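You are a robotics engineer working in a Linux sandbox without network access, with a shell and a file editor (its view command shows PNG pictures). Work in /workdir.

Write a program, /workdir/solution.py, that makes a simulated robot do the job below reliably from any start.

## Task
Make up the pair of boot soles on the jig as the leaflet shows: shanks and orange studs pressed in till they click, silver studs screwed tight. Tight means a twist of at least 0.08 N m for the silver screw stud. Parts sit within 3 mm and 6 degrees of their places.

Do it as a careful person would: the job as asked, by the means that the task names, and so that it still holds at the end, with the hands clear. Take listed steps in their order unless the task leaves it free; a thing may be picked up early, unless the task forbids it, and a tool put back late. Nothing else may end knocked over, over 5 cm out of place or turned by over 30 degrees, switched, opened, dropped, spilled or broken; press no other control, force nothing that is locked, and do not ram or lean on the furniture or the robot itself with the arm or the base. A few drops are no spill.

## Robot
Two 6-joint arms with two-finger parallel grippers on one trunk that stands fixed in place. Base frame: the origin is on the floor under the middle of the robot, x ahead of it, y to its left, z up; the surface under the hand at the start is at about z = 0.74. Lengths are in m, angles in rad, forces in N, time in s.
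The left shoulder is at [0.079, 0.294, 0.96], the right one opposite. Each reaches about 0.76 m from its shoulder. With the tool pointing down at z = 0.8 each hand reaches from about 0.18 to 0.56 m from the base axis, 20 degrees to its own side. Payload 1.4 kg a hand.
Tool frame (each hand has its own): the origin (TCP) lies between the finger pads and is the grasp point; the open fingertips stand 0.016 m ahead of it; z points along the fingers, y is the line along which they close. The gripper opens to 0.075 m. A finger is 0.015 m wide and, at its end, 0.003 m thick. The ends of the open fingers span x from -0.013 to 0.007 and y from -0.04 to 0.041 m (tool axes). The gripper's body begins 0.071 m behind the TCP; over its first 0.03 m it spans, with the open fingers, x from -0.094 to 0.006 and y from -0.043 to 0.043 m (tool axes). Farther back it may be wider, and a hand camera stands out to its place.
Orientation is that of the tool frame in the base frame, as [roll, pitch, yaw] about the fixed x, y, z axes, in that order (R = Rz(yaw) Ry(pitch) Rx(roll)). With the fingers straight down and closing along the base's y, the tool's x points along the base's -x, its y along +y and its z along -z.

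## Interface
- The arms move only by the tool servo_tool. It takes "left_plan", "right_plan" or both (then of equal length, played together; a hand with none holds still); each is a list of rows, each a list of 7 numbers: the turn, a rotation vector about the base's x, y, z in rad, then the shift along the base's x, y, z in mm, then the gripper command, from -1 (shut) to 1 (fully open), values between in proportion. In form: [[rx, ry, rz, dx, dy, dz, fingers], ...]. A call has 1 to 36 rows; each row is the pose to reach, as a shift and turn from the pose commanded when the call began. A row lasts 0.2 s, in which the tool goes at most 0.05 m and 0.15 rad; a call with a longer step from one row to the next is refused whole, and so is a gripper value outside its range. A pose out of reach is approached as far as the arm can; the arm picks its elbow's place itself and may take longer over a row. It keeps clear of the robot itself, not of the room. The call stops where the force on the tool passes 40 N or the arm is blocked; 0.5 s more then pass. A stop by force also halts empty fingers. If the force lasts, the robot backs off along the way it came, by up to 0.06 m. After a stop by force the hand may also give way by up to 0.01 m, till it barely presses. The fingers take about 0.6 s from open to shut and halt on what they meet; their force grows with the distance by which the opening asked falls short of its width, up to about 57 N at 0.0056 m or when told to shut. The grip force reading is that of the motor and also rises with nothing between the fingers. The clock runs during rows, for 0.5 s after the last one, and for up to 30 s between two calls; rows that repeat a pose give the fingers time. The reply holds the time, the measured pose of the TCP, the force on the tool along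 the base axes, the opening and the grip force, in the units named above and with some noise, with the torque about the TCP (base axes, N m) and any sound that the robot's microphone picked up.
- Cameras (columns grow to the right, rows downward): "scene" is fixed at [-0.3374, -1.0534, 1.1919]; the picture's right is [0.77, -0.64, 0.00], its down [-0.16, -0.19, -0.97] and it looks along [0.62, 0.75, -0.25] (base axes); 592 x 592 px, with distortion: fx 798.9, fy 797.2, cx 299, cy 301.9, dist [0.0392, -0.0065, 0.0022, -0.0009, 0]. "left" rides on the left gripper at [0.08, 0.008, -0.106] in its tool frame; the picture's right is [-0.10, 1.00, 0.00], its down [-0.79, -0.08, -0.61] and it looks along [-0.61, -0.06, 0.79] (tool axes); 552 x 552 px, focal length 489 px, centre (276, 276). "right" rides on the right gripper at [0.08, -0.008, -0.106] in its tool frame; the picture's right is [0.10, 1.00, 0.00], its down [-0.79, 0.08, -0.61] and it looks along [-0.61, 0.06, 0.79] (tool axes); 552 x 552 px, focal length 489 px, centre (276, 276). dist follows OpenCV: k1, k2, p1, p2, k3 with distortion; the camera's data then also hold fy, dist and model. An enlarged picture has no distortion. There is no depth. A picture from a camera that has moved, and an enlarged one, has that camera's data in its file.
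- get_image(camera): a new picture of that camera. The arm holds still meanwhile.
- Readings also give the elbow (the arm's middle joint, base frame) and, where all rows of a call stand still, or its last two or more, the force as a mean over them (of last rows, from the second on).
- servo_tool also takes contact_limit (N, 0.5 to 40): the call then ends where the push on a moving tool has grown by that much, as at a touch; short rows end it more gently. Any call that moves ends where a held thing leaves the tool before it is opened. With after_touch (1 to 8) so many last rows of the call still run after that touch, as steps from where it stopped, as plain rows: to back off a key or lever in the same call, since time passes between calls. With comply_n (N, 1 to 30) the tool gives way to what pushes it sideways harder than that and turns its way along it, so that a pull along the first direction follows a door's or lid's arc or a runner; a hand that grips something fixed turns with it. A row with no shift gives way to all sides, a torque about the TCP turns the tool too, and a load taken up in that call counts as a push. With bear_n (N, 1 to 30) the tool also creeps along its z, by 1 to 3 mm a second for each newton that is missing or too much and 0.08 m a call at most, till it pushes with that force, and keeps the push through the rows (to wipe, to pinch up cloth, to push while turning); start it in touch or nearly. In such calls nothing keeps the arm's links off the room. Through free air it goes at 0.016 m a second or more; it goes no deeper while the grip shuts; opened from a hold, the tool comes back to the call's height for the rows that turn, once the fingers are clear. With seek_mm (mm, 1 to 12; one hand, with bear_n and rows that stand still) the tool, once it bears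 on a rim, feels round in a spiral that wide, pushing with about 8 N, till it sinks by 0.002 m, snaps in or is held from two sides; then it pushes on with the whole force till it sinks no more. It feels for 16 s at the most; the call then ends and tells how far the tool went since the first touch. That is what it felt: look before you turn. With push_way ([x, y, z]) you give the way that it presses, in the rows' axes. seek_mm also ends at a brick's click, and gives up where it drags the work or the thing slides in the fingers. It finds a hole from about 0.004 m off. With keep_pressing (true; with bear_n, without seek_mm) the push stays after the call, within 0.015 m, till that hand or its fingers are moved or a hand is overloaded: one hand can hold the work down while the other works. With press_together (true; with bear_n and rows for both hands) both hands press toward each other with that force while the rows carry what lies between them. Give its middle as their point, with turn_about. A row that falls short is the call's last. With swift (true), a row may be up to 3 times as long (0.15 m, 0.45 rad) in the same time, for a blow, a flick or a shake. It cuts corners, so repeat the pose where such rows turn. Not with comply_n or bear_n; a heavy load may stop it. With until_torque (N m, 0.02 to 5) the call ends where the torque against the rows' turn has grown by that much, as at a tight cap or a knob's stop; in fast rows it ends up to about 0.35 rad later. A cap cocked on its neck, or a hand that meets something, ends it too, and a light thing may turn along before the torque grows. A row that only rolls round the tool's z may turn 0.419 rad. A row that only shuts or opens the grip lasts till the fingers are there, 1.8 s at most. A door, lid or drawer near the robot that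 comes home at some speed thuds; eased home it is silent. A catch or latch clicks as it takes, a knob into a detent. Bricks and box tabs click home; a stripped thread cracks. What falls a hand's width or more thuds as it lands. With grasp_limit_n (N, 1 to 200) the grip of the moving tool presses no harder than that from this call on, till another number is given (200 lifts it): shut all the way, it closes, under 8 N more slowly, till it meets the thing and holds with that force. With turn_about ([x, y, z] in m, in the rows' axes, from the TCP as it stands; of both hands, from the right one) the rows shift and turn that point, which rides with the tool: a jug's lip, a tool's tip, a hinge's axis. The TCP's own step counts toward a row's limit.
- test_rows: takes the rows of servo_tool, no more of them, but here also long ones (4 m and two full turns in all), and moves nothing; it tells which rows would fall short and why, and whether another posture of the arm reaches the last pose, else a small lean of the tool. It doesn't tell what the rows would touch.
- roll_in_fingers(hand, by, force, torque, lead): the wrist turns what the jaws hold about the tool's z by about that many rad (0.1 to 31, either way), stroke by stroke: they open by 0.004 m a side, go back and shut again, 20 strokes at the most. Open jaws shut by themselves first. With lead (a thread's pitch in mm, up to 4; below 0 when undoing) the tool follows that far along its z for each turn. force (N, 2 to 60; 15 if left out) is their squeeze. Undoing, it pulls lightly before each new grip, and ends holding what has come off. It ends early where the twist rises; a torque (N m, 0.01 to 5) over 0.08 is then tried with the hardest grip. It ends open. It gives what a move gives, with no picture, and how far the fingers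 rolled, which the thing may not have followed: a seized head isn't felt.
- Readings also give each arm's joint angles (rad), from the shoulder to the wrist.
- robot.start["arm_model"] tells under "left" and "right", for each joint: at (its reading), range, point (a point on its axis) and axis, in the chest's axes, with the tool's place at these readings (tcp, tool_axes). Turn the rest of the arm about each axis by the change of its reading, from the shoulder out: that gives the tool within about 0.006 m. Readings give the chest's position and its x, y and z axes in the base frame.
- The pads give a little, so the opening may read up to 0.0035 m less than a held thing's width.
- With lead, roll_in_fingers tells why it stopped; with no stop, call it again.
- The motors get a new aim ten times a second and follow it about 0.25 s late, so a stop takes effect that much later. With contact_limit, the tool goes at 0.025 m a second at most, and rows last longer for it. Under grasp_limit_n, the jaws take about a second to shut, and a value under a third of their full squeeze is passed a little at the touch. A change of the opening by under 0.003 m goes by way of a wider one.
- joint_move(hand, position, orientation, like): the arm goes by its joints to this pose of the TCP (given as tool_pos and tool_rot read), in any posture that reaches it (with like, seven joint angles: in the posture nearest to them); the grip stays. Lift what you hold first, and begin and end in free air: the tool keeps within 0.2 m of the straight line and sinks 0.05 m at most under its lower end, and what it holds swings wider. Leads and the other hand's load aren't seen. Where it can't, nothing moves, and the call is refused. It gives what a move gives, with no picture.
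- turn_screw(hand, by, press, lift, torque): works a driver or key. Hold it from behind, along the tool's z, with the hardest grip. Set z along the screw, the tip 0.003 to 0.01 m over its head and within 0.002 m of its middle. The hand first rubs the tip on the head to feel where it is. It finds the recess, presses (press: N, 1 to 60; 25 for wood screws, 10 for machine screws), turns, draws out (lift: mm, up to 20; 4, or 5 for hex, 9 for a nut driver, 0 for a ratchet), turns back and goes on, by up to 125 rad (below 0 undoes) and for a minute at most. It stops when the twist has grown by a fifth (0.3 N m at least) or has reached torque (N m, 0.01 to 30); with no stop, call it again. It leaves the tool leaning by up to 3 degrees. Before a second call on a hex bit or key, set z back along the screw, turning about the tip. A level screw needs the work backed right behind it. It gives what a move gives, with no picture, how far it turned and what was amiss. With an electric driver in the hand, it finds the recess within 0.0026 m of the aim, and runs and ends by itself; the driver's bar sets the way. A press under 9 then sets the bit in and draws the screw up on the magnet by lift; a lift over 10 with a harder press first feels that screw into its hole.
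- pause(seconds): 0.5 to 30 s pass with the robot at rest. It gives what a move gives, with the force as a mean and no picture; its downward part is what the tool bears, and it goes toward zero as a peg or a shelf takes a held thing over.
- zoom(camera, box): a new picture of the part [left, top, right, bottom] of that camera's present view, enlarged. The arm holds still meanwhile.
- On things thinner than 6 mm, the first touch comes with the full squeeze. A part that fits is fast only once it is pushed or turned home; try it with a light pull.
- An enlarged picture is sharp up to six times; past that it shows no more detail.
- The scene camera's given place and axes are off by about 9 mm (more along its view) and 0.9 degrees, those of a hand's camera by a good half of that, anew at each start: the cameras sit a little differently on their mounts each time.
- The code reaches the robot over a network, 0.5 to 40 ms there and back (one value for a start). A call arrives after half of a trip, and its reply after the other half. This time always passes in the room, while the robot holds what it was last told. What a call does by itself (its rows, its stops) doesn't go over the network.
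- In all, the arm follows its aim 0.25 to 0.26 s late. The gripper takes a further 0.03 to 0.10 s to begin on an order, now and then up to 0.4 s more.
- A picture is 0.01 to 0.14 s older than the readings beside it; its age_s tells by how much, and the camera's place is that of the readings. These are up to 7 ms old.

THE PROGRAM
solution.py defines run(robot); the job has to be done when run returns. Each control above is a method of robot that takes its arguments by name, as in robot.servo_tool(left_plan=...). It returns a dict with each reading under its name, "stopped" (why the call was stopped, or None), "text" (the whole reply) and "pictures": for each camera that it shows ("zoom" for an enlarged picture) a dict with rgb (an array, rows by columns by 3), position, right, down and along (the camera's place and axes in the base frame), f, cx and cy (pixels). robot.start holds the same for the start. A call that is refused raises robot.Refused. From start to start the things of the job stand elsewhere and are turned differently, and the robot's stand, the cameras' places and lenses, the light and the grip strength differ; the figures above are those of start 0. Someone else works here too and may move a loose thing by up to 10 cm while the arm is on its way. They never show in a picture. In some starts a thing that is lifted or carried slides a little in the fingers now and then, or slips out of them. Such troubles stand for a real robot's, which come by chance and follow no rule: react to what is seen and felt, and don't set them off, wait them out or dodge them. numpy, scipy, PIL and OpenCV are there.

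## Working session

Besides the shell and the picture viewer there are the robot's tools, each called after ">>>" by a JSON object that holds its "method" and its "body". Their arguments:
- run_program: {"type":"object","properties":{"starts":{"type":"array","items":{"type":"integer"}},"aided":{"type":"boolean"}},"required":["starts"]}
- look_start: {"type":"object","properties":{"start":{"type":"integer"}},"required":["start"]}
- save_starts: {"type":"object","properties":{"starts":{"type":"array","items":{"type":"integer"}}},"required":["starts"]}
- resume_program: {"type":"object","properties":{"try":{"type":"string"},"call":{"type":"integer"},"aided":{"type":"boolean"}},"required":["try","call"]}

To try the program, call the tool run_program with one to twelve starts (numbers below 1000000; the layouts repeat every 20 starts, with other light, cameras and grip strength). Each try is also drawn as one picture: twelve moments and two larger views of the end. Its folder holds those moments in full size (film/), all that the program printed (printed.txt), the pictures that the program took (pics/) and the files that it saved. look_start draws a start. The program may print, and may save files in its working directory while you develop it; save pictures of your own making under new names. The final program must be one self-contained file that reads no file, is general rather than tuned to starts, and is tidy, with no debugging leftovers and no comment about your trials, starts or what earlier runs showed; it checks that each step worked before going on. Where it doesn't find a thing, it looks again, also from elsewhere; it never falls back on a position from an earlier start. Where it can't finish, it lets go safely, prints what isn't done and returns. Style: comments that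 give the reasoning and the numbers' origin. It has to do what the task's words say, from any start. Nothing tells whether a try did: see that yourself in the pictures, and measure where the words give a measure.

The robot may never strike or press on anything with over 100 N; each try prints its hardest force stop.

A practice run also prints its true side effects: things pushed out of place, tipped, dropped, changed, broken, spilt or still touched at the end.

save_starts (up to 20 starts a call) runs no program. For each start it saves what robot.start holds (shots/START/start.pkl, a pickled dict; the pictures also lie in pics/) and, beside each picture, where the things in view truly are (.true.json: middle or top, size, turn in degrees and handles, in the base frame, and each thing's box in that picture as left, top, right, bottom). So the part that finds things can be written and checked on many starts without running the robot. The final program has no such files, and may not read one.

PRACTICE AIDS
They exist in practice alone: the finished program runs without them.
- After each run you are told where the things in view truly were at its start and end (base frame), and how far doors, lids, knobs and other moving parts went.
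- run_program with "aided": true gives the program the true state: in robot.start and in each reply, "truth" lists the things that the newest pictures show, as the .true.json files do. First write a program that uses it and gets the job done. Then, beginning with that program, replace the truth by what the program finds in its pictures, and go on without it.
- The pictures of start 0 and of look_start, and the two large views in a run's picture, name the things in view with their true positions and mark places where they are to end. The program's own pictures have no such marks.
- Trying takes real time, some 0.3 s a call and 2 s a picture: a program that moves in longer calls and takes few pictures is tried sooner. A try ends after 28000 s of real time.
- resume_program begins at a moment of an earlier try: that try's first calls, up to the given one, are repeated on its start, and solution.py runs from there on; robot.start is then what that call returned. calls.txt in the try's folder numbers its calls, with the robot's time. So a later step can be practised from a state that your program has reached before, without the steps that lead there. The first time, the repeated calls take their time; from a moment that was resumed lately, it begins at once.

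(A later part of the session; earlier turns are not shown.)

```bash
cd /workdir; cat src/a_geom.py src/b_parts.py src/g_run.py
```

```text
from itertools import product

import cv2
import numpy as np
from scipy.optimize import least_squares
from scipy.spatial.transform import Rotation

MM = 1e-3
DEG = np.pi / 180
UP = np.array([0.0, 0.0, 1.0])
inv = np.linalg.inv
norm = np.linalg.norm


class Trouble(Exception):
    """A step that did not work; the message says what was seen or felt."""


# ---------------------------------------------------------------- geometry

def rot(v):
    """Rotation matrix of a rotation vector."""
    a = norm(v)
    if a < 1e-12:
        return np.eye(3)
    x, y, z = np.asarray(v) / a
    k = np.array([[0, -z, y], [z, 0, -x], [-y, x, 0]])
    return np.eye(3) + np.sin(a) * k + (1 - np.cos(a)) * k @ k


def rotvec(R):
    return Rotation.from_matrix(R).as_rotvec()


def squared(R):
    """The rotation nearest to a matrix of rounded numbers."""
    u, _, vt = np.linalg.svd(R)
    return u @ vt


def pose(p=(0, 0, 0), R=None):
    T = np.eye(4)
    T[:3, 3] = p
    if R is not None:
        T[:3, :3] = R
    return T


def flat(x, y, z, yaw=0.0):
    """Pose of a thing that lies level."""
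    return pose([x, y, z], rot(UP * yaw))


def at(T, P):
    return np.asarray(P) @ T[:3, :3].T + T[:3, 3]


def raised(T, dz):
    return pose(UP * dz) @ T


def about(point, turn):
    """The motion that turns by a rotation vector about a point."""
    R = rot(turn)
    return pose(point - R @ point, R)


def gap(A, B):
    """The shift and the turn, in base axes, that lead from pose A to pose B."""
    return np.r_[B[:3, 3] - A[:3, 3], rotvec(B[:3, :3] @ A[:3, :3].T)]


def nudged(T, step):
    return pose(T[:3, 3] + step[:3], rot(step[3:]) @ T[:3, :3])


def yaw_of(T):
    return np.arctan2(T[1, 0], T[0, 0])


def roll_of(T):
    return np.arctan2(T[2, 1], T[2, 2])


def heading_of(tool):
    """Where the fingers point, seen from above: square to the line along which they close."""
    return np.arctan2(-tool[0, 1], tool[1, 1])


def lean_of(T):
    return np.arccos(np.clip(T[2, 2], -1, 1))


def wrap(a, period=2 * np.pi):
    return (a + period / 2) % period - period / 2


def circle(r, z=0.0, n=32, centre=(0, 0)):
    """Points round a level circle, anticlockwise from above."""
    a = np.arange(n) * 2 * np.pi / n
    return np.c_[centre[0] + r * np.cos(a), centre[1] + r * np.sin(a), np.full(n, z)]


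def along(corners, step, closed=True):
    """Evenly spread points on a polyline, with the line's direction at each."""
    ends = np.roll(corners, -1, 0) if closed else corners[1:]
    d = ends - corners[:len(ends)]
    length = norm(d, axis=1)
    run = np.r_[0, np.cumsum(length)]
    s = np.arange(step / 2, run[-1], step)
    i = np.searchsorted(run, s) - 1
    return corners[i] + d[i] * ((s - run[i]) / length[i])[:, None], d[i] / length[i, None]


def hand_pose(point, heading, tilt, roll=0.0, held=(0, 0, 0)):
    """Tool pose that brings the tool point `held` to `point`.

    The fingers point down and lean by `tilt` toward `heading`, and close level, across the
    heading. `roll` leans them to the left of the heading."""
    R = rot(UP * heading) @ rot([roll, 0, 0]) @ rot([0, -tilt, 0]) @ np.diag([-1.0, 1, -1])
    return pose(point - R @ np.asarray(held, float), R)


# ---------------------------------------------------------------- the parts
# Sizes were measured in enlarged pictures. A sole's frame has its origin on the top face, at
# the hole for the heel pin, and x toward the toe. The right sole is given; the left mirrors it.

TABLE_Z = 0.7395
BOARD_Z = TABLE_Z + 13 * MM
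JIG_Z = TABLE_Z + 12 * MM
SOLE_THICK = 9 * MM
SOLE_X = [-71, -65, -59, -52.5, -46, -27, -18, -1, 9, 27, 36, 46, 56, 66, 76, 85, 95, 104, 114,
          130, 139, 151, 161, 169, 176, 183]
SOLE_INNER = [11.7, 23.1, 28.2, 31.5, 32, 32, 31, 27.4, 25.5, 22.2, 21.2, 21.5, 24.6, 29, 33.3,
              38.4, 43, 44, 43.8, 43.1, 42, 38.8, 35.2, 30.8, 25.3, 15.4]
SOLE_OUTER = [-11.7, -23.1, -28.2, -31.5, -32, -32, -31, -28.4, -28, -28.4, -28.8, -29.7, -32.4,
              -35.7, -38.5, -41.4, -43.5, -43.9, -43.1, -40.3, -37.7, -32, -25.9, -19.4, -11.6, 1.6]
PIN_HOLES = [(0, 0), (125, 2)]
SHANK_HOLES = [(30, -3), (70, -3)]
ORANGE_HOLES = [(148, 24), (148, -17), (102, 29), (102, -29)]
SILVER_HOLES = [(-43, 19), (-43, -19)]
RING_RADIUS = 9 * MM
HEEL_PIN, TOE_PIN = 24 * MM, 12 * MM        # heights over the jig
PIN_Y = 54 * MM                             # the heel pins stand this far to each side of the jig's middle
PLATE = np.array([[-75, -114.6, 0], [186, -114.6, 0], [186, 114.6, 0], [-75, 114.6, 0]]) * MM      # the jig's top
SIDES = {"left": 1, "right": -1}
MIDDLE = np.array([50, 0, 0]) * MM          # of a sole, and of the jig, in their own frames
BENCH = ((0.25, 0.8), (-0.65, 0.65))        # the part of the bench that the arms can reach


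def on_sole(side, xy):
    """Points of the right sole, in mm, in the frame of this side's sole."""
    xy = np.array(xy, float)
    return np.concatenate([xy * [MM, -SIDES[side] * MM], np.zeros(xy.shape[:-1] + (1,))], -1)


def sole_outline(side):
    """Anticlockwise from above."""
    xy = np.r_[np.c_[SOLE_X, SOLE_OUTER], np.c_[SOLE_X, SOLE_INNER][::-1]]
    return on_sole(side, xy if side == "right" else xy[::-1])


def sole_seat(side):
    """A seated sole in the jig's frame, whose origin is on its top, between the heel pins."""
    return pose([0, SIDES[side] * PIN_Y, SOLE_THICK])


def lathe(profile):
    return np.vstack([circle(r * MM, z * MM) for r, z in profile])


def slab(length, width, height):
    """Corners of a block with rounded ends and a bevelled top: long along x, its underside at z = 0."""
    def ring(radius, z):
        arc = circle(radius, n=24) @ rot(UP * np.pi / 24).T
        return arc + np.sign(arc) * [length / 2 - 4.5, width / 2 - 4.5, 0] + UP * z
    return np.vstack([ring(4.5, 0), ring(4.5, height - 0.6), ring(3.9, height)]) * MM


# Convex bodies, each with its origin in the middle of the face that it rests on.
ORANGE_BODY = lathe([(7.4, 0), (7.4, 7.7), (5.05, 12.9), (4.6, 13.4)])
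HEXAGON, HEXAGON_HEIGHT = circle(8.66 * MM, n=6), 9 * MM
SILVER_CONE = lathe([(7, 9), (5.1, 15.4), (4.5, 16)])
SILVER_BODY = np.vstack([HEXAGON, HEXAGON + UP * HEXAGON_HEIGHT, SILVER_CONE])
SHANK_BODY = slab(56, 13.4, 8.6)
BAR_BODY = slab(132, 18, 10)
PEG_LENGTH, ORANGE_PEG_LENGTH = 7 * MM, 6.5 * MM
THREAD_LENGTH, THREAD_PITCH = 5.8 * MM, 1 * MM      # a silver stud's first 1.2 mm go in without turning

# A finger's outline as its camera sees it, in tool axes with y counted from the pad: the outer
# edge from root to tip, the tip, and the pad's slanted back edge.
FINGER = np.array([[8.0, 19.2, -40], [7.7, 7.5, -10.9], [7.5, 2.6, 17.2], [6.6, 0, 16],
                   [-6.9, 0.2, 16], [-53, 2.3, -40]]) * MM
CORNER = np.array([8.2, 0, 16.5]) * MM          # the fingertips' lowest point when the tool leans forward
FAR_CORNER = np.array([-6.9, 0, 16.2]) * MM     # and when it leans backward
FULL_OPENING = 0.075


# The leaflet's order. No side is named for the clamp bar: it is laid by the arm that finds it.
ORDER = [("sole", "right"), ("sole", "left"), ("clamp bar", None), ("shank", "right"), ("shank", "left"),
         ("orange studs", "left"), ("orange studs", "right"), ("silver studs", "right"), ("silver studs", "left")]


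def run(robot):
    fitted, todo = [], list(ORDER)
    workers = {side: Worker(robot, side, fitted) for side in SIDES}

    def use(side):
        """The arms share the space over the jig, so the other one stands aside."""
        workers["left" if side == "right" else "right"].park()
        workers[side].parked = False
        return workers[side]

    try:
        for side in SIDES:
            persist(lambda: use(side).survey())
        while todo:
            kind, side = todo[0]
            worker = use(side or ("right" if use("right").finds(BAR) else "left"))
            for put, part, seat in worker.steps(kind):
                put(part, seat)
                fitted.append((part, seat))
            todo.pop(0)
        print("Both soles are made up.")
    except Trouble as trouble:
        print(f"Stopped, because {trouble}. Not done or not finished:",
              ", ".join(f"{side or 'the'} {kind}" for kind, side in todo))
    for worker in sorted(workers.values(), key=lambda w: w.parked):
        try:
            persist(worker.withdraw, 2)
        except Trouble as trouble:
            print(f"The {worker.side} hand could not stand aside, because {trouble}.")
```

```bash
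cd /workdir; cat src/e_arm.py src/d_joints.py
```

```text
def camera_pose(picture):
    return pose(picture["position"], squared(np.array([picture[k] for k in ("right", "down", "along")]).T))


class Arm:
    """One arm with its camera. `read` is the tool's pose as the motors tell it, T as it truly is."""

    # What the readings do not show, and how large it may be: an offset in each joint, the droop
    # of the three pitch joints at full reach, and a lean of the whole arm.
    ERROR_SPREAD = np.array([1.5, 1.5, 1.5, 2, 2.5, 2.5, 1, 1, 1, 1, 1.5]) * DEG
    # The first joint has some 3 mm of play and the others stick. Coming down at this slant, always
    # outward and round the same way, leaves every joint in the same state at each arrival.
    SLANT = 0.3
    STIFFNESS = np.array([80, 80, 80, 13, 11, 11])      # N m per rad: torque readings over the joints' lag
    TRAVEL_Z = TABLE_Z + 0.085      # of the TCP: fingers and load clear the pins by 25 mm or more

    def __init__(self, robot, side):
        start = robot.start
        self.robot, self.side, self.sign = robot, side, SIDES[side]
        chest = pose(start["chest position"], squared(np.transpose(start["chest axes"])))
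        self.joints = Joints(start["arm_model"][side], chest)
        self.errors = np.zeros(len(self.ERROR_SPREAD))
        self.note(start)
        self.sent = self.rest = self.read
        self.grip, self.clicked = 1.0, False
        self.lead = np.zeros(6)     # by how much a command must lead the tool at the foot of the slant
        self.mount = self.drawn_mount = inv(self.read) @ camera_pose(start["pictures"][side])

    def note(self, reply):
        self.reply = reply
        self.opening = reply[self.side + "_grip_width"]
        self.read = pose(reply[self.side + "_tool_pos"],
                         Rotation.from_euler("xyz", reply[self.side + "_tool_rot"]).as_matrix())
        self.q = self.joints.solve(self.read, np.array(reply[self.side + "_joint angles"])[Joints.USED], False)

    @property
    def T(self):
        return self.truly(self.q, self.errors)

    def truly(self, q, errors):
        lever = -self.joints.forward(q)[1][2, 1:4] / 0.4
        T = self.joints.place(q + errors[:6] + np.r_[0, errors[6:9] * lever, 0, 0])
        return about(self.joints.points[0], [*errors[9:], 0]) @ T

    def angles(self, T):
        """The joint readings at which the tool truly has this pose, or comes nearest to it."""
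        q = self.joints.solve(T, self.joints.home)
        for _ in range(2):
            q = self.joints.solve(nudged(T, gap(self.truly(q, self.errors), self.joints.place(q))), q)
        return q

    def aim(self, T):
        return self.joints.place(self.angles(T))

    def reaches(self, T):
        """With 6 mm to spare, for what the next picture may add."""
        T = pose(self.outward(T) * 6 * MM) @ T
        miss = gap(self.truly(self.angles(T), self.errors), T)
        return norm(miss[:3]) < 0.5 * MM and norm(miss[3:]) < 0.4 * DEG

    def bearing(self, T):
        """The heading from the shoulder to a pose."""
        x, y, _ = T[:3, 3] - self.joints.points[0]
        return np.arctan2(y, x)

    def outward(self, T):
        return rot(UP * self.bearing(T))[:, 0]

    def over(self, T, height):
        """The pose on the slanted way down to T."""
        return pose(rot(UP * self.bearing(T)) @ [-self.SLANT, self.sign * self.SLANT, 1] * height) @ T

    def send(self, poses, **options):
        """Plays commanded poses, one a row, and returns why the call stopped early, if it did."""
        for first in range(0, len(poses), 36):
            part = poses[first:first + 36]
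            steps = [gap(self.sent, T) for T in part]
            rows = [[float(x) for x in (*s[3:], *s[:3] / MM, self.grip)] for s in steps]
            try:
                self.note(self.robot.servo_tool(**{self.side + "_plan": rows}, **options))
            except self.robot.Refused as refusal:
                raise Trouble(f"the {self.side} arm refused a move: {refusal}")
            heard = str(self.reply.get("heard"))        # a part snaps in, and pops when it is pulled out again
            if "snap" in heard or "pop" in heard:
                self.clicked = heard.rfind("snap") > heard.rfind("pop")
            self.sent = part[-1]
            if self.reply["stopped"]:
                self.sent = self.read
                return self.reply["stopped"]

    def play(self, poses):
        """Ends with two rows at rest, so that the readings hold for the next picture."""
        stopped = self.send(poses + poses[-1:] * 2)
        if stopped:
            raise Trouble(f"the {self.side} arm was stopped: {stopped}")

    @staticmethod
    def rows_for(start, end, pace):
        way = gap(start, end)
        return int(max(norm(way[:3]) / pace, norm(way[3:]) / 0.125)) + 1

    def line(self, start, end, pace):
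        """Commanded poses along a straight line, all within reach."""
        n, poses, q = self.rows_for(start, end, pace), [], self.joints.home
        for t in np.arange(1, n) / n:
            q = self.joints.solve(nudged(start, gap(start, end) * t), q)
            poses.append(self.joints.place(q))
        return poses + [end]

    def swing(self, start, end):
        """Commanded poses on the joints' own way, which never winds the wrist past its stops; kept from sagging."""
        a, b = (self.joints.solve(T, self.joints.home) for T in (start, end))
        floor, fine = min(start[2, 3], end[2, 3]), []
        for q in np.linspace(a, b, 100):
            T = self.joints.place(q)
            fine.append(self.joints.place(self.joints.solve(raised(T, max(0, floor - T[2, 3])), q)))
        poses = [start]
        for T, following in zip(fine, fine[1:] + [end]):
            if self.rows_for(poses[-1], following, 45 * MM) > 1:
                poses += self.line(poses[-1], T, 45 * MM)
        return poses[1:] + self.line(poses[-1], end, 45 * MM)

    def go(self, T, opening=None):
        """Up, across and down the slant to T, to within the few millimetres that the arm trails."""
        def high(T):
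            return self.aim(raised(T, max(0, self.TRAVEL_Z - T[2, 3])))
        lead, top, poses = self.over(T, 25 * MM), self.T, [self.sent]
        if top[2, 3] < self.TRAVEL_Z:       # slowly at first, while pegs or pins may still be in their holes
            top = raised(top, 22 * MM)
            poses += self.line(poses[-1], self.aim(top), 7 * MM)
        if opening is not None:             # only now, with the fingers clear of what they have let go
            self.send(poses[1:])
            self.set_jaws(opening)
            poses = [self.sent]
        way = gap(top, lead)
        if norm(way[:2]) > 25 * MM or norm(way[3:]) > 15 * DEG:
            poses += self.line(poses[-1], high(top), 25 * MM)
            poses += self.swing(poses[-1], high(lead))
        poses += self.line(poses[-1], self.aim(lead), 25 * MM)
        self.play(poses[1:] + self.line(poses[-1], self.aim(T), 7 * MM))
        self.lead = gap(self.T, T)

    def land(self, T):
        """Backs off up the slant and comes down it anew, to rest at T, in the air. Returns the miss.

        Small corrections would be lost in the joints' friction or overshoot. A fresh approach with
        a corrected lead comes to rest within about 0.5 mm, and 1 mm in height."""
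        poses = [self.sent]
        back = self.over(self.T, max(0, T[2, 3] + 12 * MM - self.T[2, 3]))
        for stop, pace in ((back, 12), (self.over(T, 17 * MM), 12), (self.over(T, 6 * MM), 7), (T, 3)):
            poses += self.line(poses[-1], self.reachable(nudged(self.aim(stop), self.lead)), pace * MM)
        self.rest = poses[-1]
        self.play(poses[1:])
        miss = gap(self.T, T)
        self.lead = self.lead + 0.6 * miss
        return miss[:3]

    def settle(self, T):
        """Lands again and again, until the miss is small."""
        for _ in range(4):
            x, y, z = self.land(T)
            if np.hypot(x, y) < 1.3 * MM and abs(z) < 1 * MM:
                return

    def reachable(self, command):
        return self.joints.place(self.joints.solve(command, self.q))

    def creep(self, T):
        """Straight to a pose close by. The command keeps the lead that it has over the tool."""
        self.rest = self.reachable(nudged(self.sent, gap(self.T, T)))
        self.play(self.line(self.sent, self.rest, 3 * MM))

    def loaded(self, point, force):
        """The command that puts this force on a point, beyond what the command `rest` does.

        A command that simply lies lower would send so soft an arm skating outward. Instead each
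        joint's command leads by just the torque that the force needs, over its stiffness."""
        torques = self.joints.forward(self.q)[1].T @ np.r_[force, np.cross(point - self.T[:3, 3], force)]
        return self.joints.place(self.joints.solve(self.rest, self.q, False) + torques / self.STIFFNESS)

    def press(self, point, force, stir=0.0):
        """Pushes down at a point. Friction alone can hold a part on a chamfer; a sideways force
        `stir` that goes once round lets it slip in."""
        down, poses = -UP * force, [self.sent]
        ring = list(circle(stir, n=6) @ rot(UP * self.bearing(self.T)).T + down) if stir else []
        for load in [down] + ring + ring[:1] + [down] * bool(stir):
            poses += self.line(poses[-1], self.loaded(point, load), 15 * MM)
        return self.send(poses[1:] + poses[-1:] * 2)

    def fingertips(self):
        """Their lowest point."""
        tips = at(self.T, [CORNER * [a, 1, 1] + [0, b * self.opening / 2, 0] for a in (1, -1) for b in (1, -1)])
        return tips[np.argmin(tips[:, 2])]

    def twist(self):
        """The torque against a clockwise turn, seen from above."""
        return self.reply[self.side + "_ft_torque"][2]

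    def set_jaws(self, width):
        """Takes effect with the next rows."""
        self.grip = float(np.clip(2 * width / FULL_OPENING - 1, -1, 1))

    def jaws(self, width):
        self.set_jaws(width)
        self.send([self.sent] * 3)

    def look(self):
        """A picture is up to 0.14 s old, so it counts only if the camera has not moved since the last reading."""
        for _ in range(3):
            picture = self.robot.get_image(camera=self.side)["pictures"][self.side]
            if norm(picture["position"] - at(self.read, self.drawn_mount[:3, 3])) < 1 * MM:
                break
            self.send([self.sent] * 2)
        view = View(picture, self.T @ self.mount)
        hide_gripper(view, self.T, self.opening)
        return view

    def find_mount(self, view):
        """The camera's pose on the gripper, from the outline of the fingers in its picture."""
        bare, marks = View(view.picture, self.mount), finger_marks(self.opening)
        # The camera may sit 12 mm aside, twice that along its view, and a degree off its drawn place.
        # From a guess over 15 mm too near or too far, the outline would meet only one finger.
        fits = (Fit(bare, lambda *_: [marks], pose(self.mount[:3, 2] * depth * MM), slack(6, 8, 0.35, 0.35),
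                    self.mount[:3, 3], search=48) for depth in (0, -12, 12, -24, 24))
        return next((inv(fit.T) @ self.mount for fit in fits if fit.share > 0.7), None)

    def calibrate(self, sightings):
        """Finds the arm's errors from sightings (thing, its z, joint readings, its pose in the camera's
        frame): a thing lies level, and in one place from wherever it is seen."""
        n, things = len(self.errors), sorted({s[0] for s in sightings})
        spread = np.array([0.8 * MM, 0.8 * MM, 0.4 * MM, 0.2 * DEG, 0.2 * DEG, 0.2 * DEG])
        first = {k: self.truly(q, self.errors) @ self.mount @ seen for k, _, q, seen in sightings}

        def misses(x):
            places = dict(zip(things, x[n:].reshape(-1, 3)))
            return np.concatenate([x[:n] / self.ERROR_SPREAD] + [
                gap(flat(*places[k][:2], z, places[k][2]), self.truly(q, x[:n]) @ self.mount @ seen) / spread
                for k, z, q, seen in sightings])
        x = np.concatenate([self.errors] + [[*first[k][:2, 3], yaw_of(first[k])] for k in things])
        x = least_squares(misses, x, loss="soft_l1", f_scale=3, xtol=1e-4, ftol=1e-4).x
        self.errors = x[:n]


# ---------------------------------------------------------------- the arms

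class Joints:
    """One arm's kinematics, from the model that the robot gives."""

    USED = [0, 1, 3, 4, 5, 6]       # the third of the seven joints is a dummy
    # Straighter than this the elbow gains under 10 mm of reach, and the robot's own solver balks.
    STRAIGHTEST = 0.6

    def __init__(self, model, chest):
        self.home = np.array(model["at"])[self.USED]
        self.low, self.high = (np.array(model["range"])[self.USED] + [0.04, -0.04]).T
        self.low[2] = self.STRAIGHTEST
        self.points = at(chest, model["point"])[self.USED]
        axes = np.array(model["axis"])[self.USED] @ chest[:3, :3].T
        self.axes = axes / norm(axes, axis=1)[:, None]
        self.tool = chest @ pose(model["tcp"], squared(np.array(model["tool_axes"]).T))

    def forward(self, q):
        """The tool's pose, and how it shifts and turns with each joint."""
        T, axes, points = np.eye(4), [], []
        for axis, point, angle in zip(self.axes, self.points, q - self.home):
            axes.append(T[:3, :3] @ axis)
            points.append(at(T, point))
            T = T @ about(point, axis * angle)
        T = T @ self.tool
        return T, np.vstack([np.cross(axes, T[:3, 3] - points).T, np.transpose(axes)])

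    def place(self, q):
        return self.forward(q)[0]

    def solve(self, T, q, limits=True):
        """Joint angles for a pose, starting from q. Out of reach, the lean gives way before the place."""
        weight = np.array([1, 1, 1, 0.1, 0.1, 0.1])
        low, high = (self.low, self.high) if limits else (-np.inf, np.inf)
        for _ in range(40):
            now, J = self.forward(q)
            e, J = weight * gap(now, T), weight[:, None] * J
            step = np.linalg.solve(J.T @ J + 1e-6 * np.eye(6), J.T @ e)
            free = ~((q <= low) & (step < 0) | (q >= high) & (step > 0))
            step = np.linalg.solve((J * free).T @ (J * free) + 1e-6 * np.eye(6), (J * free).T @ e)
            q = np.clip(q + step * min(1, 0.3 / max(abs(step).max(), 1e-9)), low, high)
            if abs(step).max() < 1e-4:
                break
        return q
```

```bash
cd /workdir; cat src/c_vision.py
```

```text
# ---------------------------------------------------------------- pictures

class View:
    """One picture, the camera's pose as the arm believes it, and what hides the scene in it."""

    def __init__(self, picture, camera):
        self.picture, self.rgb = picture, np.asarray(picture["rgb"])
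        self.f = picture["f"]
        self.centre = np.array([picture["cx"], picture["cy"]], float)
        self.camera = camera
        self.hidden = np.zeros(self.rgb.shape[:2], np.uint8)
        self.channels = {}

    def channel(self, name):
        """Ratios of colours, as logarithms: they change little with the light."""
        if name not in self.channels:
            colour = np.log(self.rgb.astype(np.float32) + 12)
            r, g, b = colour.transpose(2, 0, 1)
            self.channels[name] = np.ascontiguousarray({
                "blue": b - r, "orange": r - g, "yellow": g - b, "grey": b - g, "red": r, "deep": b,
                "dark": -np.maximum(r, b), "ink": -(r + g + b) / 3, "colour": colour}[name])
        return self.channels[name]

    def project(self, T, P):
        Q = at(inv(self.camera) @ T, P)
        return Q[..., :2] / np.maximum(Q[..., 2:], 5 * MM) * self.f + self.centre

    def sample(self, image, uv, outside=np.nan):
        m = (uv - 0.5).astype(np.float32).reshape(len(uv), -1, 2)
        values = cv2.remap(image, m, None, cv2.INTER_LINEAR, borderValue=(outside,) * 3)
        return values.reshape(uv.shape[:-1] + image.shape[2:])

    def sees(self, uv):
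        return self.sample(self.hidden, uv, 255) == 0

    def hide(self, T, P, convex=True, margin=3):
        """Marks the pixels that a body covers."""
        uv = np.round(self.project(T, P)).astype(np.int32)
        uv = cv2.convexHull(uv) if convex else uv
        cv2.fillPoly(self.hidden, [uv], 255)
        cv2.polylines(self.hidden, [uv], True, 255, 2 * margin + 1)

    def ground(self, uv, z):
        """Where a pixel's ray meets the level z."""
        ray = self.camera[:3, :3] @ np.r_[(np.asarray(uv) - self.centre) / self.f, 1]
        return self.camera[:3, 3] + ray * (z - self.camera[2, 3]) / min(ray[2], -1e-3)

    def plan(self, image, z, area, cell):
        """An image laid out on the level z as seen from above; nan where it is not seen."""
        x, y = np.meshgrid(np.arange(*area[0], cell), np.arange(*area[1], cell))
        uv = self.project(np.eye(4), np.stack([x, y, np.full(x.shape, z)], -1))
        return np.where(self.sees(uv), self.sample(image, uv), np.nan)


class Marks:
    """Points on a thing's contours, with the contour's direction D at each.

    Kind "edge": the channel is higher on the left of D, seen from the camera. Kind "line": it is
    higher on a stripe `width` wide. Kind "step": the colour changes in any way. Less contrast
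    than `least` does not count."""

    def __init__(self, P, D, channel, kind, least, width=0.0):
        self.P, self.D, self.channel, self.kind, self.least, self.width = P, D, channel, kind, least, width

    def placed(self, T):
        return Marks(at(T, self.P), self.D @ T[:3, :3].T, self.channel, self.kind, self.least, self.width)

    def only(self, keep):
        return Marks(self.P[keep], self.D[keep], self.channel, self.kind, self.least, self.width)

    def beside(self, view, T, body):
        """Those marks that lie outside a convex body's silhouette."""
        hull = cv2.convexHull(view.project(T, body).astype(np.float32))
        return self.only(np.array([cv2.pointPolygonTest(hull, (float(u), float(v)), True) < -1
                                   for u, v in view.project(T, self.P)], bool))

    def lay(self, view, T):
        """The points in sight, their pixels, and the contour's outward normals there."""
        uv = view.project(T, self.P)
        t = view.project(T, self.P + self.D * 0.1 * MM) - uv
        n = np.c_[-t[:, 1], t[:, 0]] / np.maximum(norm(t, axis=1), 1e-9)[:, None]
        ok = view.sees(uv) if len(uv) else np.zeros(0, bool)
        return self.P[ok], uv[ok], n[ok]

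    def contrast(self, view, uv, n, blur):
        """How well the picture shows this kind of contour at these pixels."""
        key = (self.channel, blur)
        if key not in view.channels:
            view.channels[key] = cv2.GaussianBlur(view.channel(self.channel), (0, 0), blur)
        image = view.channels[key]
        gap = 2.5 * blur + self.width * view.f / 0.4 if self.kind == "line" else 1.5 * blur
        inner, outer = view.sample(image, uv - gap * n), view.sample(image, uv + gap * n)
        c = inner - outer
        if self.kind == "line":
            c = view.sample(image, uv) - (inner + outer) / 2 - abs(c) / 4
        elif self.kind == "step":
            c = norm(c, axis=-1)
        return np.nan_to_num(c) / self.least * view.sees(uv)

    def trace(self, view, uv, n, reach):
        """Along each normal, the offset in pixels of the best contour, and whether there is one."""
        s = np.arange(-reach - 0.5, reach + 0.6, 0.5)
        c = self.contrast(view, uv[:, None] + n[:, None] * s[:, None], n[:, None], 0.8)
        peak = (c[:, 1:-1] >= c[:, :-2]) & (c[:, 1:-1] > c[:, 2:])
        i = 1 + np.argmax(peak * c[:, 1:-1] * (1 - 0.5 * (s[1:-1] / reach) ** 2), 1)
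        rows = np.arange(len(c))
        a, b, d = c[rows, i - 1], c[rows, i], c[rows, i + 1]
        offset = s[i] + 0.25 * (a - d) / np.minimum(a - 2 * b + d, -1e-6)
        return offset, (b > 1) & peak[rows, i - 1]


class Fit:
    """A thing's pose from its contours in a view, held near a guess.

    `marks(view, T)` lists the contours; `slack` is how far the guess may be off, as three shifts
    along and three turns about the thing's own axes through `pivot`. Afterwards T is the pose and
    share the part of the contour in sight that was met.

    Blur makes every edge show up to a pixel inside or outside its place. On a part 60 pixels wide
    that would pass for 4 mm of depth, so each kind of edge has its swell as a further unknown."""

    def __init__(self, view, marks, guess, slack, pivot=(0, 0, 0), search=14):
        self.view, self.marks, self.guess, self.pivot = view, marks, guess, np.asarray(pivot, float)
        swells = [0.7 if m.kind == "edge" else 0.3 if m.kind == "step" else 0.05 for m in marks(view, guess)]
        self.slack = np.r_[slack, swells]
        self.x = np.zeros(len(self.slack))
        self.share, self.count, self.doubt = 0.0, 0, self.slack
        if search > 4:
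            self.slide(search)
        for reach in [r for r in (16, 11, 7) if r < search * 0.6] + [5, 3.5, 2.5, 2]:
            self.refine(reach)
        self.T = self.moved(self.x)

    def moved(self, x):
        return self.guess @ pose(x[:3]) @ about(self.pivot, x[3:6])

    def laid(self):
        """For each kind of contour in sight: it, its points, their pixels and normals, and its number."""
        T = self.moved(self.x)
        found = [(m, *m.lay(self.view, T)) for m in self.marks(self.view, T)]
        return [(*f, np.full(len(f[1]), k)) for k, f in enumerate(found) if len(f[1])]

    def slide(self, search):
        """Slides the whole pattern over the picture first, so that no contour takes its neighbour's place."""
        laid = self.laid()
        if not laid:
            return
        step = max(1.0, search / 12)
        g = np.arange(-12, 13) * step
        shifts = np.stack(np.meshgrid(g, g), -1).reshape(-1, 2)
        score = sum(np.clip(m.contrast(self.view, uv[:, None] + shifts, n[:, None], step), 0, 2).sum(0)
                    for m, _, uv, n, _ in laid)
        best = shifts[np.argmax(score * (1 - 0.15 * (norm(shifts, axis=1) / search) ** 2))]
        P, uv, n, kind = (np.concatenate([f[k] for f in laid]) for k in (1, 2, 3, 4))
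        self.solve(P, uv + best, n, kind, 3 * step)

    def refine(self, reach):
        laid = self.laid()
        if not laid:
            return
        traced = [m.trace(self.view, uv, n, reach) for m, _, uv, n, _ in laid]
        P, uv, n, kind = (np.concatenate([f[k] for f in laid]) for k in (1, 2, 3, 4))
        offset, ok = (np.concatenate([t[k] for t in traced]) for k in (0, 1))
        miss = self.solve(P[ok], (uv + n * offset[:, None])[ok], n[ok], kind[ok], reach / 3.5)
        self.count = int((abs(miss) < 1.2).sum())
        self.share = self.count / len(P)

    def solve(self, P, uv, n, kind, scale):
        """Gauss-Newton steps in which a point counts the less the farther it is off."""
        def misses(x):
            return ((self.view.project(self.moved(x), P) - uv) * n).sum(1) + x[6:][kind]
        for _ in range(5):
            r = misses(self.x)
            J = np.c_[np.stack([(misses(self.x + d) - r) / 1e-6 for d in np.eye(6, len(self.x)) * 1e-6], 1),
                      np.eye(len(self.x) - 6)[kind]]
            w = 1 / (1 + (r / scale) ** 2) / (2 * scale) ** 2
            H = J.T @ (J * w[:, None]) + np.diag(self.slack ** -2.0)
            self.x = self.x - np.linalg.solve(H, J.T @ (w * r) + self.x / self.slack ** 2)
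        self.doubt = np.sqrt(np.diag(inv(H)))
        return misses(self.x)


def slack(shift, lift, lean, turn):
    """Room for a fit: level and upright shifts in mm, lean and turn in degrees."""
    return [shift * MM, shift * MM, lift * MM, lean * DEG, lean * DEG, turn * DEG]


def rim(view, T, body, channel, least, kind="edge", step=2.5):
    """Marks on the silhouette of a convex body, `step` pixels apart."""
    uv = view.project(T, body).astype(np.float32)
    order = cv2.convexHull(uv, clockwise=True, returnPoints=False)[:, 0]
    run = np.r_[0, np.cumsum(norm(np.roll(uv[order], -1, 0) - uv[order], axis=1))]
    s = np.arange(step / 2, run[-1], max(step, run[-1] / 250))
    i = np.searchsorted(run, s) - 1
    a, d = body[order[i]], body[np.roll(order, -1)[i]] - body[order[i]]
    return Marks(a + d * ((s - run[i]) / np.diff(run)[i])[:, None], d / norm(d, axis=1)[:, None],
                 channel, kind, least)


def rounds(centres, radius, step):
    parts = [along(circle(radius, c[2], 96, c), step) for c in centres]
    return np.vstack([p[0] for p in parts]), np.vstack([p[1] for p in parts])


def sole_marks(side):
    """The painted rings, the holes' mouths, the top face's edge and the foot of the side wall."""
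    studs = on_sole(side, ORANGE_HOLES + SILVER_HOLES)
    rings = Marks(*rounds(studs, RING_RADIUS, 1.5 * MM), "red", "line", 0.1, 1 * MM)
    mouths = [rounds(on_sole(side, PIN_HOLES), 3.9 * MM, 1.5 * MM), rounds(studs, 3.1 * MM, 1.5 * MM),
              rounds(on_sole(side, SHANK_HOLES), 2.8 * MM, 1.5 * MM)]
    holes = Marks(np.vstack([m[0] for m in mouths]), -np.vstack([m[1] for m in mouths]), "deep", "edge", 0.2)
    P, D = along(sole_outline(side), 3 * MM)

    def marks(view, T, floor=None):
        # Where the side wall shows, the top edge is a step to darker blue, which some lights
        # wipe out, and the step to another colour lies at the wall's foot.
        wall = (np.cross(D, UP) * (at(inv(T), view.camera[:3, 3]) - P)).sum(1) > 0
        return [rings, holes, Marks(P[wall], D[wall], "deep", "edge", 0.12),
                Marks(P - np.outer(wall, UP) * SOLE_THICK, D, "blue", "edge", 0.25)]
    return marks


def silver_marks(view, T, floor=None):
    """The steel mirrors what is round it, so any change of colour counts: on the hexagon's
    edges that face the camera, and on the cone's outline."""
    eye = at(inv(T), view.camera[:3, 3])
    P, D = along(HEXAGON, 0.8 * MM)
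    foot = Marks(P, D, "colour", "step", 0.12)
    facing = (np.cross(D, UP) * (eye - P)).sum(1) > 0
    shoulder = foot.placed(pose(UP * HEXAGON_HEIGHT))
    return [foot.only(facing), shoulder.only(facing), shoulder.only(~facing).beside(view, T, SILVER_CONE),
            rim(view, T, SILVER_CONE, "colour", 0.12, "step")]


def pegged_marks(body, channel, least, pegs):
    """The outline of a body and, as far as they show over the level `floor`, of its pegs."""
    def marks(view, T, floor=np.inf):
        found = [rim(view, T, body, channel, least)]
        for place, length in pegs:
            peg = lathe([(2.8, 0), (2.8, 1.3 - length / MM), (1.5, -length / MM)]) + place
            found[0] = found[0].beside(view, T, peg)
            side = rim(view, T, peg, channel, least).beside(view, T, body)
            found.append(side.only(at(T, side.P)[:, 2] > floor))
        return found
    return marks


def bar_marks(view, T, floor=None):
    """Its outline, and the holes in the face that shows. Both faces are alike."""
    face = BAR_BODY[:, 2].max() * (at(inv(T), view.camera[:3, 3])[2] > 0)
    P, D = rounds([(x, 0, face) for x in (-PIN_Y, PIN_Y)], 3.9 * MM, 1 * MM)
    return [rim(view, T, BAR_BODY, "yellow", 0.15), Marks(P, -D if face else D, "red", "edge", 0.15)]


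def print_marks(side):
    """The outline of a sole, printed on the jig."""
    return Marks(*along(sole_outline(side), 3 * MM), "ink", "line", 0.025, 0.5 * MM).placed(
        pose([0, SIDES[side] * PIN_Y, 0]))


def plate_sides():
    P, D = along(PLATE, 4 * MM)
    return Marks(P, D, "grey", "edge", 0.08).only(abs(D[:, 0]) > 0.5)


def sight_jig(view):
    """First the grey plate, which faces the robot give or take; then its edges; then the print."""
    T = find_shape(view, view.channel("grey") > -0.22, PLATE, JIG_Z, np.arange(-40, 41, 4) * DEG)
    edges = Marks(*along(PLATE, 4 * MM), "grey", "edge", 0.08)
    T = Fit(view, lambda *_: [edges], T, slack(15, 12, 4, 4), MIDDLE, 36).T
    prints = [print_marks(side) for side in SIDES]
    fit = Fit(view, lambda *_: prints, T, slack(8, 8, 3, 3), MIDDLE, 24)
    return fit if good(fit, 200, 0.7) else None


def finger_points(opening, sign):
    return (FINGER + [0, opening / 2, 0]) * [1, sign, 1]


def finger_marks(opening):
    parts = []
    for sign in (1, -1):
        F = finger_points(opening, sign)
        for a, b, n in zip(F, F[1:], (14, 14, 4, 8, 16)):
            t = np.linspace(0.3, 0.6, n) if n == 4 else np.linspace(0.1, 0.85, n)
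            parts.append((a + t[:, None] * (b - a), np.tile(sign * (b - a) / norm(b - a), (n, 1))))
    return Marks(np.vstack([p[0] for p in parts]), np.vstack([p[1] for p in parts]), "dark", "edge", 0.15)


def hide_gripper(view, T, opening, margin=3):
    for sign in (1, -1):
        F = finger_points(opening, sign)
        root = np.array([[8 * MM, sign * (opening / 2 + 30 * MM), -66 * MM], [8 * MM, sign * opening / 2, -66 * MM],
                         [-75 * MM, sign * (opening / 2 + 2 * MM), -66 * MM]])
        pad = F[3] - UP * 27 * MM
        view.hide(T, np.vstack([F[1:5], pad, F[4] + (F[5] - F[4]) * 0.48]), margin=margin)
        view.hide(T, np.vstack([F[:2], pad, F[4] + (F[5] - F[4]) * 0.48, root]), margin=margin)
    view.hide(T, np.array([[x, y, z] for x, z in ((6, -54), (20, -85)) for y in (-90, 90)]) * MM)


def find_shape(view, mask, outline, z, yaws):
    """The pose at which a level outline best covers a colour mask and leaves its surroundings free."""
    cell, size, found = 2 * MM, 100, []
    plan = np.nan_to_num(view.plan(mask.astype(np.float32) * 2 - 1, z, BENCH, cell)).astype(np.float32)
    for yaw in yaws:
        corners = np.round(((outline - MIDDLE) @ rot(UP * yaw).T)[:, :2] / cell + size).astype(np.int32)
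        pattern = np.zeros((2 * size + 1,) * 2, np.float32)
        cv2.polylines(pattern, [corners], True, -0.7, 9)
        cv2.fillPoly(pattern, [corners], 1)
        _, score, _, (i, j) = cv2.minMaxLoc(cv2.filter2D(plan, -1, pattern, borderType=cv2.BORDER_CONSTANT))
        found.append((score, BENCH[0][0] + i * cell, BENCH[1][0] + j * cell, z, yaw))
    return flat(*max(found)[1:]) @ pose(-MIDDLE)


def find_bodies(view, mask, body, z, yaws=(0.0,)):
    """Poses, on the level z, at which a convex body's silhouette covers a blob of the mask."""
    mask = cv2.morphologyEx((mask & (view.hidden == 0)).astype(np.uint8), cv2.MORPH_OPEN, np.ones((3, 3)))
    _, labels, stats, _ = cv2.connectedComponentsWithStats(mask)

    def silhouette(T):
        hull = cv2.convexHull(np.round(view.project(T, body) - 0.5).astype(np.int32))
        return (cv2.fillPoly(np.zeros_like(mask), [hull], 1) > 0) & (view.hidden == 0)

    def middle(pixels):
        return view.ground(np.argwhere(pixels).mean(0)[::-1] + 0.5, z + body[:, 2].max() / 2)

    def overlap(T, blob):
        drawn = silhouette(T)
        return (drawn & blob).sum() / (drawn | blob).sum()

    found = []
    for k in np.flatnonzero(stats[1:, cv2.CC_STAT_AREA] > 60) + 1:
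        blob = labels == k
        centre = middle(blob)
        T = max((flat(*centre[:2], z, yaw) for yaw in yaws), key=lambda T: overlap(T, blob))
        # Perspective, and what the gripper hides, shift the middles of blob and silhouette alike.
        for _ in range(5):
            if overlap(T, blob) > 0.3:
                T = pose(centre - middle(silhouette(T))) @ T
        if overlap(T, blob) > 0.5:
            found.append(T)
    return found


def good(fit, count, share=0.6):
    return fit.count >= count and fit.share >= share


class Part:
    """A kind of loose part: its shape and looks, and how the fingers may take it.

    It is gripped across its x axis, at `waist`, where it is `width` wide, and looks the same again
    after a turn by `period`. `pins` lists where it meets what it is put on, as (point, height over
    its seat at which they meet). A part that lies free may be gripped askew by one of `skews`
    (degrees), since the closing fingers turn it, and short of its waist by one of `shifts` (mm);
    one that stands in holes, by fingers that lean sideways by one of `rolls` (degrees)."""

    waist, middle = pose(UP * 0.7 * MM), np.zeros(3)
    pitch = 1.5         # degrees by which one picture may change its pitch in the fingers
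    skews = rolls = shifts = (0,)
    turns = (0,)        # degrees by which the turn that its blob suggests may be wrong
    least_tilt = 25
    unrolls = 180       # degrees of roll that level fingers take out as they close
    pegged = True
    sure = 0.75         # the share of its contours that a true fit meets
    top = 0.0           # height of its origin over the ground

    def __init__(self, name, body, width, period, pins, mask, marks, **more):
        self.name, self.body, self.width, self.period = name, body, width * MM, period * DEG
        self.pins, self.mask, self.marks = pins, mask, marks
        self.entered, self.centre = 2 * MM, (body.min(0) + body.max(0)) / 2
        self.__dict__.update(more)

    def hide(self, view, T):
        view.hide(T, self.body)

    def settled(self, T):
        """A measured pose, made level on the board or the table if it is nearly that."""
        for z in (BOARD_Z + self.top, TABLE_Z + self.top):
            if abs(at(T, self.middle)[2] - z) < 4 * MM and lean_of(T) < 2 * DEG:
                return flat(*T[:2, 3], z, yaw_of(T))
        return T

    def unrolled(self, T):
        """A pose with the roll about the part's length taken out, as far as the closing fingers will do that."""
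        return T @ about(self.centre, [-np.clip(roll_of(T), -self.unrolls * DEG, self.unrolls * DEG), 0, 0])

    def footprint(self):
        hull = cv2.convexHull(self.body[:, :2].astype(np.float32), returnPoints=False)[:, 0]
        return along(self.body[hull] * [1, 1, 0], 3 * MM)[0]

    def fits_on(self, view, z, room, search, lie=np.eye(4)):
        """Fits for all parts of this kind that lie on the level z, in the pose `lie` give or take a turn."""
        found = []
        for T in find_bodies(view, self.mask(view), at(lie, self.body), z, np.arange(0, self.period, 6 * DEG)):
            fits = [Fit(view, self.marks, T @ pose(R=rot(UP * turn * DEG)) @ lie, room, search=search)
                    for turn in self.turns]
            found.append(max(fits, key=lambda fit: fit.count))
        return found

    def find(self, view):
        """The poses of all parts of this kind that stand in the board's holes."""
        return [fit.T for fit in self.fits_on(view, BOARD_Z, slack(4, 0.5, 0.1, 5), 8) if good(fit, 25)]


class Bar(Part):
    """Shifted or fallen, it may also lie on the table or the soles, slope down from their edges,
    or stand on its own edge."""

    def rolled(self, angle):
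        """Its pose on the ground after rolling over by this angle, in its former frame."""
        T = about(self.centre, [angle, 0, 0])
        return raised(T, -at(T, self.body)[:, 2].min())

    def gaps(self, T, points):
        """How far each point is from the bar, seen from above."""
        return norm(np.maximum(abs(at(inv(T), points)[:, :2]) - self.body[:, :2].max(0), 0), axis=1)

    def find(self, view):
        fits = [fit for z in (BOARD_Z, TABLE_Z, JIG_Z + SOLE_THICK)
                for fit in self.fits_on(view, z, slack(8, 0.5, 0.1, 5), 24)]
        if fits and not good(fits[0], 25, 0.85):
            # Half its length over the board's edge, it slopes by 11 degrees; with its end on it, by 6.
            for z, slope, roll in product((BOARD_Z - 6 * MM, BOARD_Z + 8 * MM), (0, -9, 9), (0, 90)):
                lie = pose(R=rot([0, slope * DEG, 0])) @ self.rolled(roll * DEG)
                fits += self.fits_on(view, z, slack(8, 8, 5, 5), 24, lie)
        # One picture tells height poorly, so a less likely lie must fit clearly better.
        best = None
        for fit in fits:
            best = fit if good(fit, 1.1 * best.count if best else 25) else best
        return [best.T] if best else []


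class Sole(Part):
    """Gripped at its waist, whose sides are parallel but run 3 degrees askew. Fingers that meet
    it rolled by 10 degrees or more, the slope of its diagonal, would stand it on its edge."""

    def __init__(self, side):
        self.outline = sole_outline(side)
        super().__init__(
            side + " sole", np.vstack([self.outline, self.outline - UP * SOLE_THICK]), 51, 360,
            list(zip(on_sole(side, PIN_HOLES), (HEEL_PIN, TOE_PIN))),
            lambda view: view.channel("blue") > 0.35, sole_marks(side), middle=MIDDLE, skews=(0, 10, 20),
            waist=pose(on_sole(side, (34, -3.8)) - UP * SOLE_THICK, rot(UP * SIDES[side] * 3 * DEG)),
            least_tilt=28, unrolls=4, top=SOLE_THICK, pegged=False)

    def hide(self, view, T):
        for z in (0, -SOLE_THICK / 2, -SOLE_THICK):
            view.hide(T, self.outline + UP * z, convex=False)

    def sight(self, view):
        T = find_shape(view, self.mask(view), self.outline, BOARD_Z + SOLE_THICK, np.arange(-90, 90, 4) * DEG)
        fit = Fit(view, self.marks, T, slack(15, 12, 4, 4), MIDDLE, 28)
        return fit if good(fit, 300, 0.7) else None

    def find(self, view):
        fit = self.sight(view)
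        return [fit.T] if fit else []


def above_ground(view, channel):
    """A channel less its middle value in the picture, which is the wood's."""
    return view.channel(channel) - np.median(view.channel(channel)[view.hidden == 0])


# The masks' limits lie about halfway between the wood and the part.
SOLES = {side: Sole(side) for side in SIDES}
BAR = Bar("clamp bar", BAR_BODY, 18, 180, [(np.array([x, 0, 0]), HEEL_PIN - SOLE_THICK) for x in (-PIN_Y, PIN_Y)],
          lambda v: (v.channel("yellow") > 0.75) & (v.channel("orange") < 0.5), bar_marks,
          skews=range(0, 55, 3), shifts=(0, 20, 40), pegged=False)
SHANK_PEGS = [(np.array([x * MM, 0, 0]), PEG_LENGTH) for x in (-20, 20)]
SHANK = Part("shank", SHANK_BODY, 13.4, 180, SHANK_PEGS, lambda v: above_ground(v, "dark") > 0.7,
             pegged_marks(SHANK_BODY, "dark", 0.2, SHANK_PEGS), rolls=range(0, 18, 2))
FALLEN_SHANK = Bar("fallen shank", SHANK_BODY, 13.4, 180, [], SHANK.mask, pegged_marks(SHANK_BODY, "dark", 0.2, []),
                   skews=(0, 15, 30), rolls=(0, 8, 16), pegged=False)
SHANK_BY_ENDS = Part("shank", SHANK_BODY, 56, 180, SHANK_PEGS, SHANK.mask, SHANK.marks)
ORANGE_PEG = [(np.zeros(3), ORANGE_PEG_LENGTH)]
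ORANGE = Part("orange stud", ORANGE_BODY, 15, 6, ORANGE_PEG, lambda v: v.channel("orange") > 0.55,
              pegged_marks(ORANGE_BODY, "orange", 0.12, ORANGE_PEG), sure=0.6, pitch=0.3)
# The TCP lies 44 mm beside the wrist's axis and 185 mm below its middle. Leaning by 13 degrees
# puts the wrist right over the stud, so that it does the screwing nearly alone.
SILVER = Part("silver stud", SILVER_BODY, 15, 60, [(np.zeros(3), PEG_LENGTH)],
              lambda v: (above_ground(v, "grey") > 0.07) & (above_ground(v, "dark") < 0.9), silver_marks,
              least_tilt=13, entered=0.6 * MM, sure=0.6, pitch=0.3, turns=(0, 20, 40))
```

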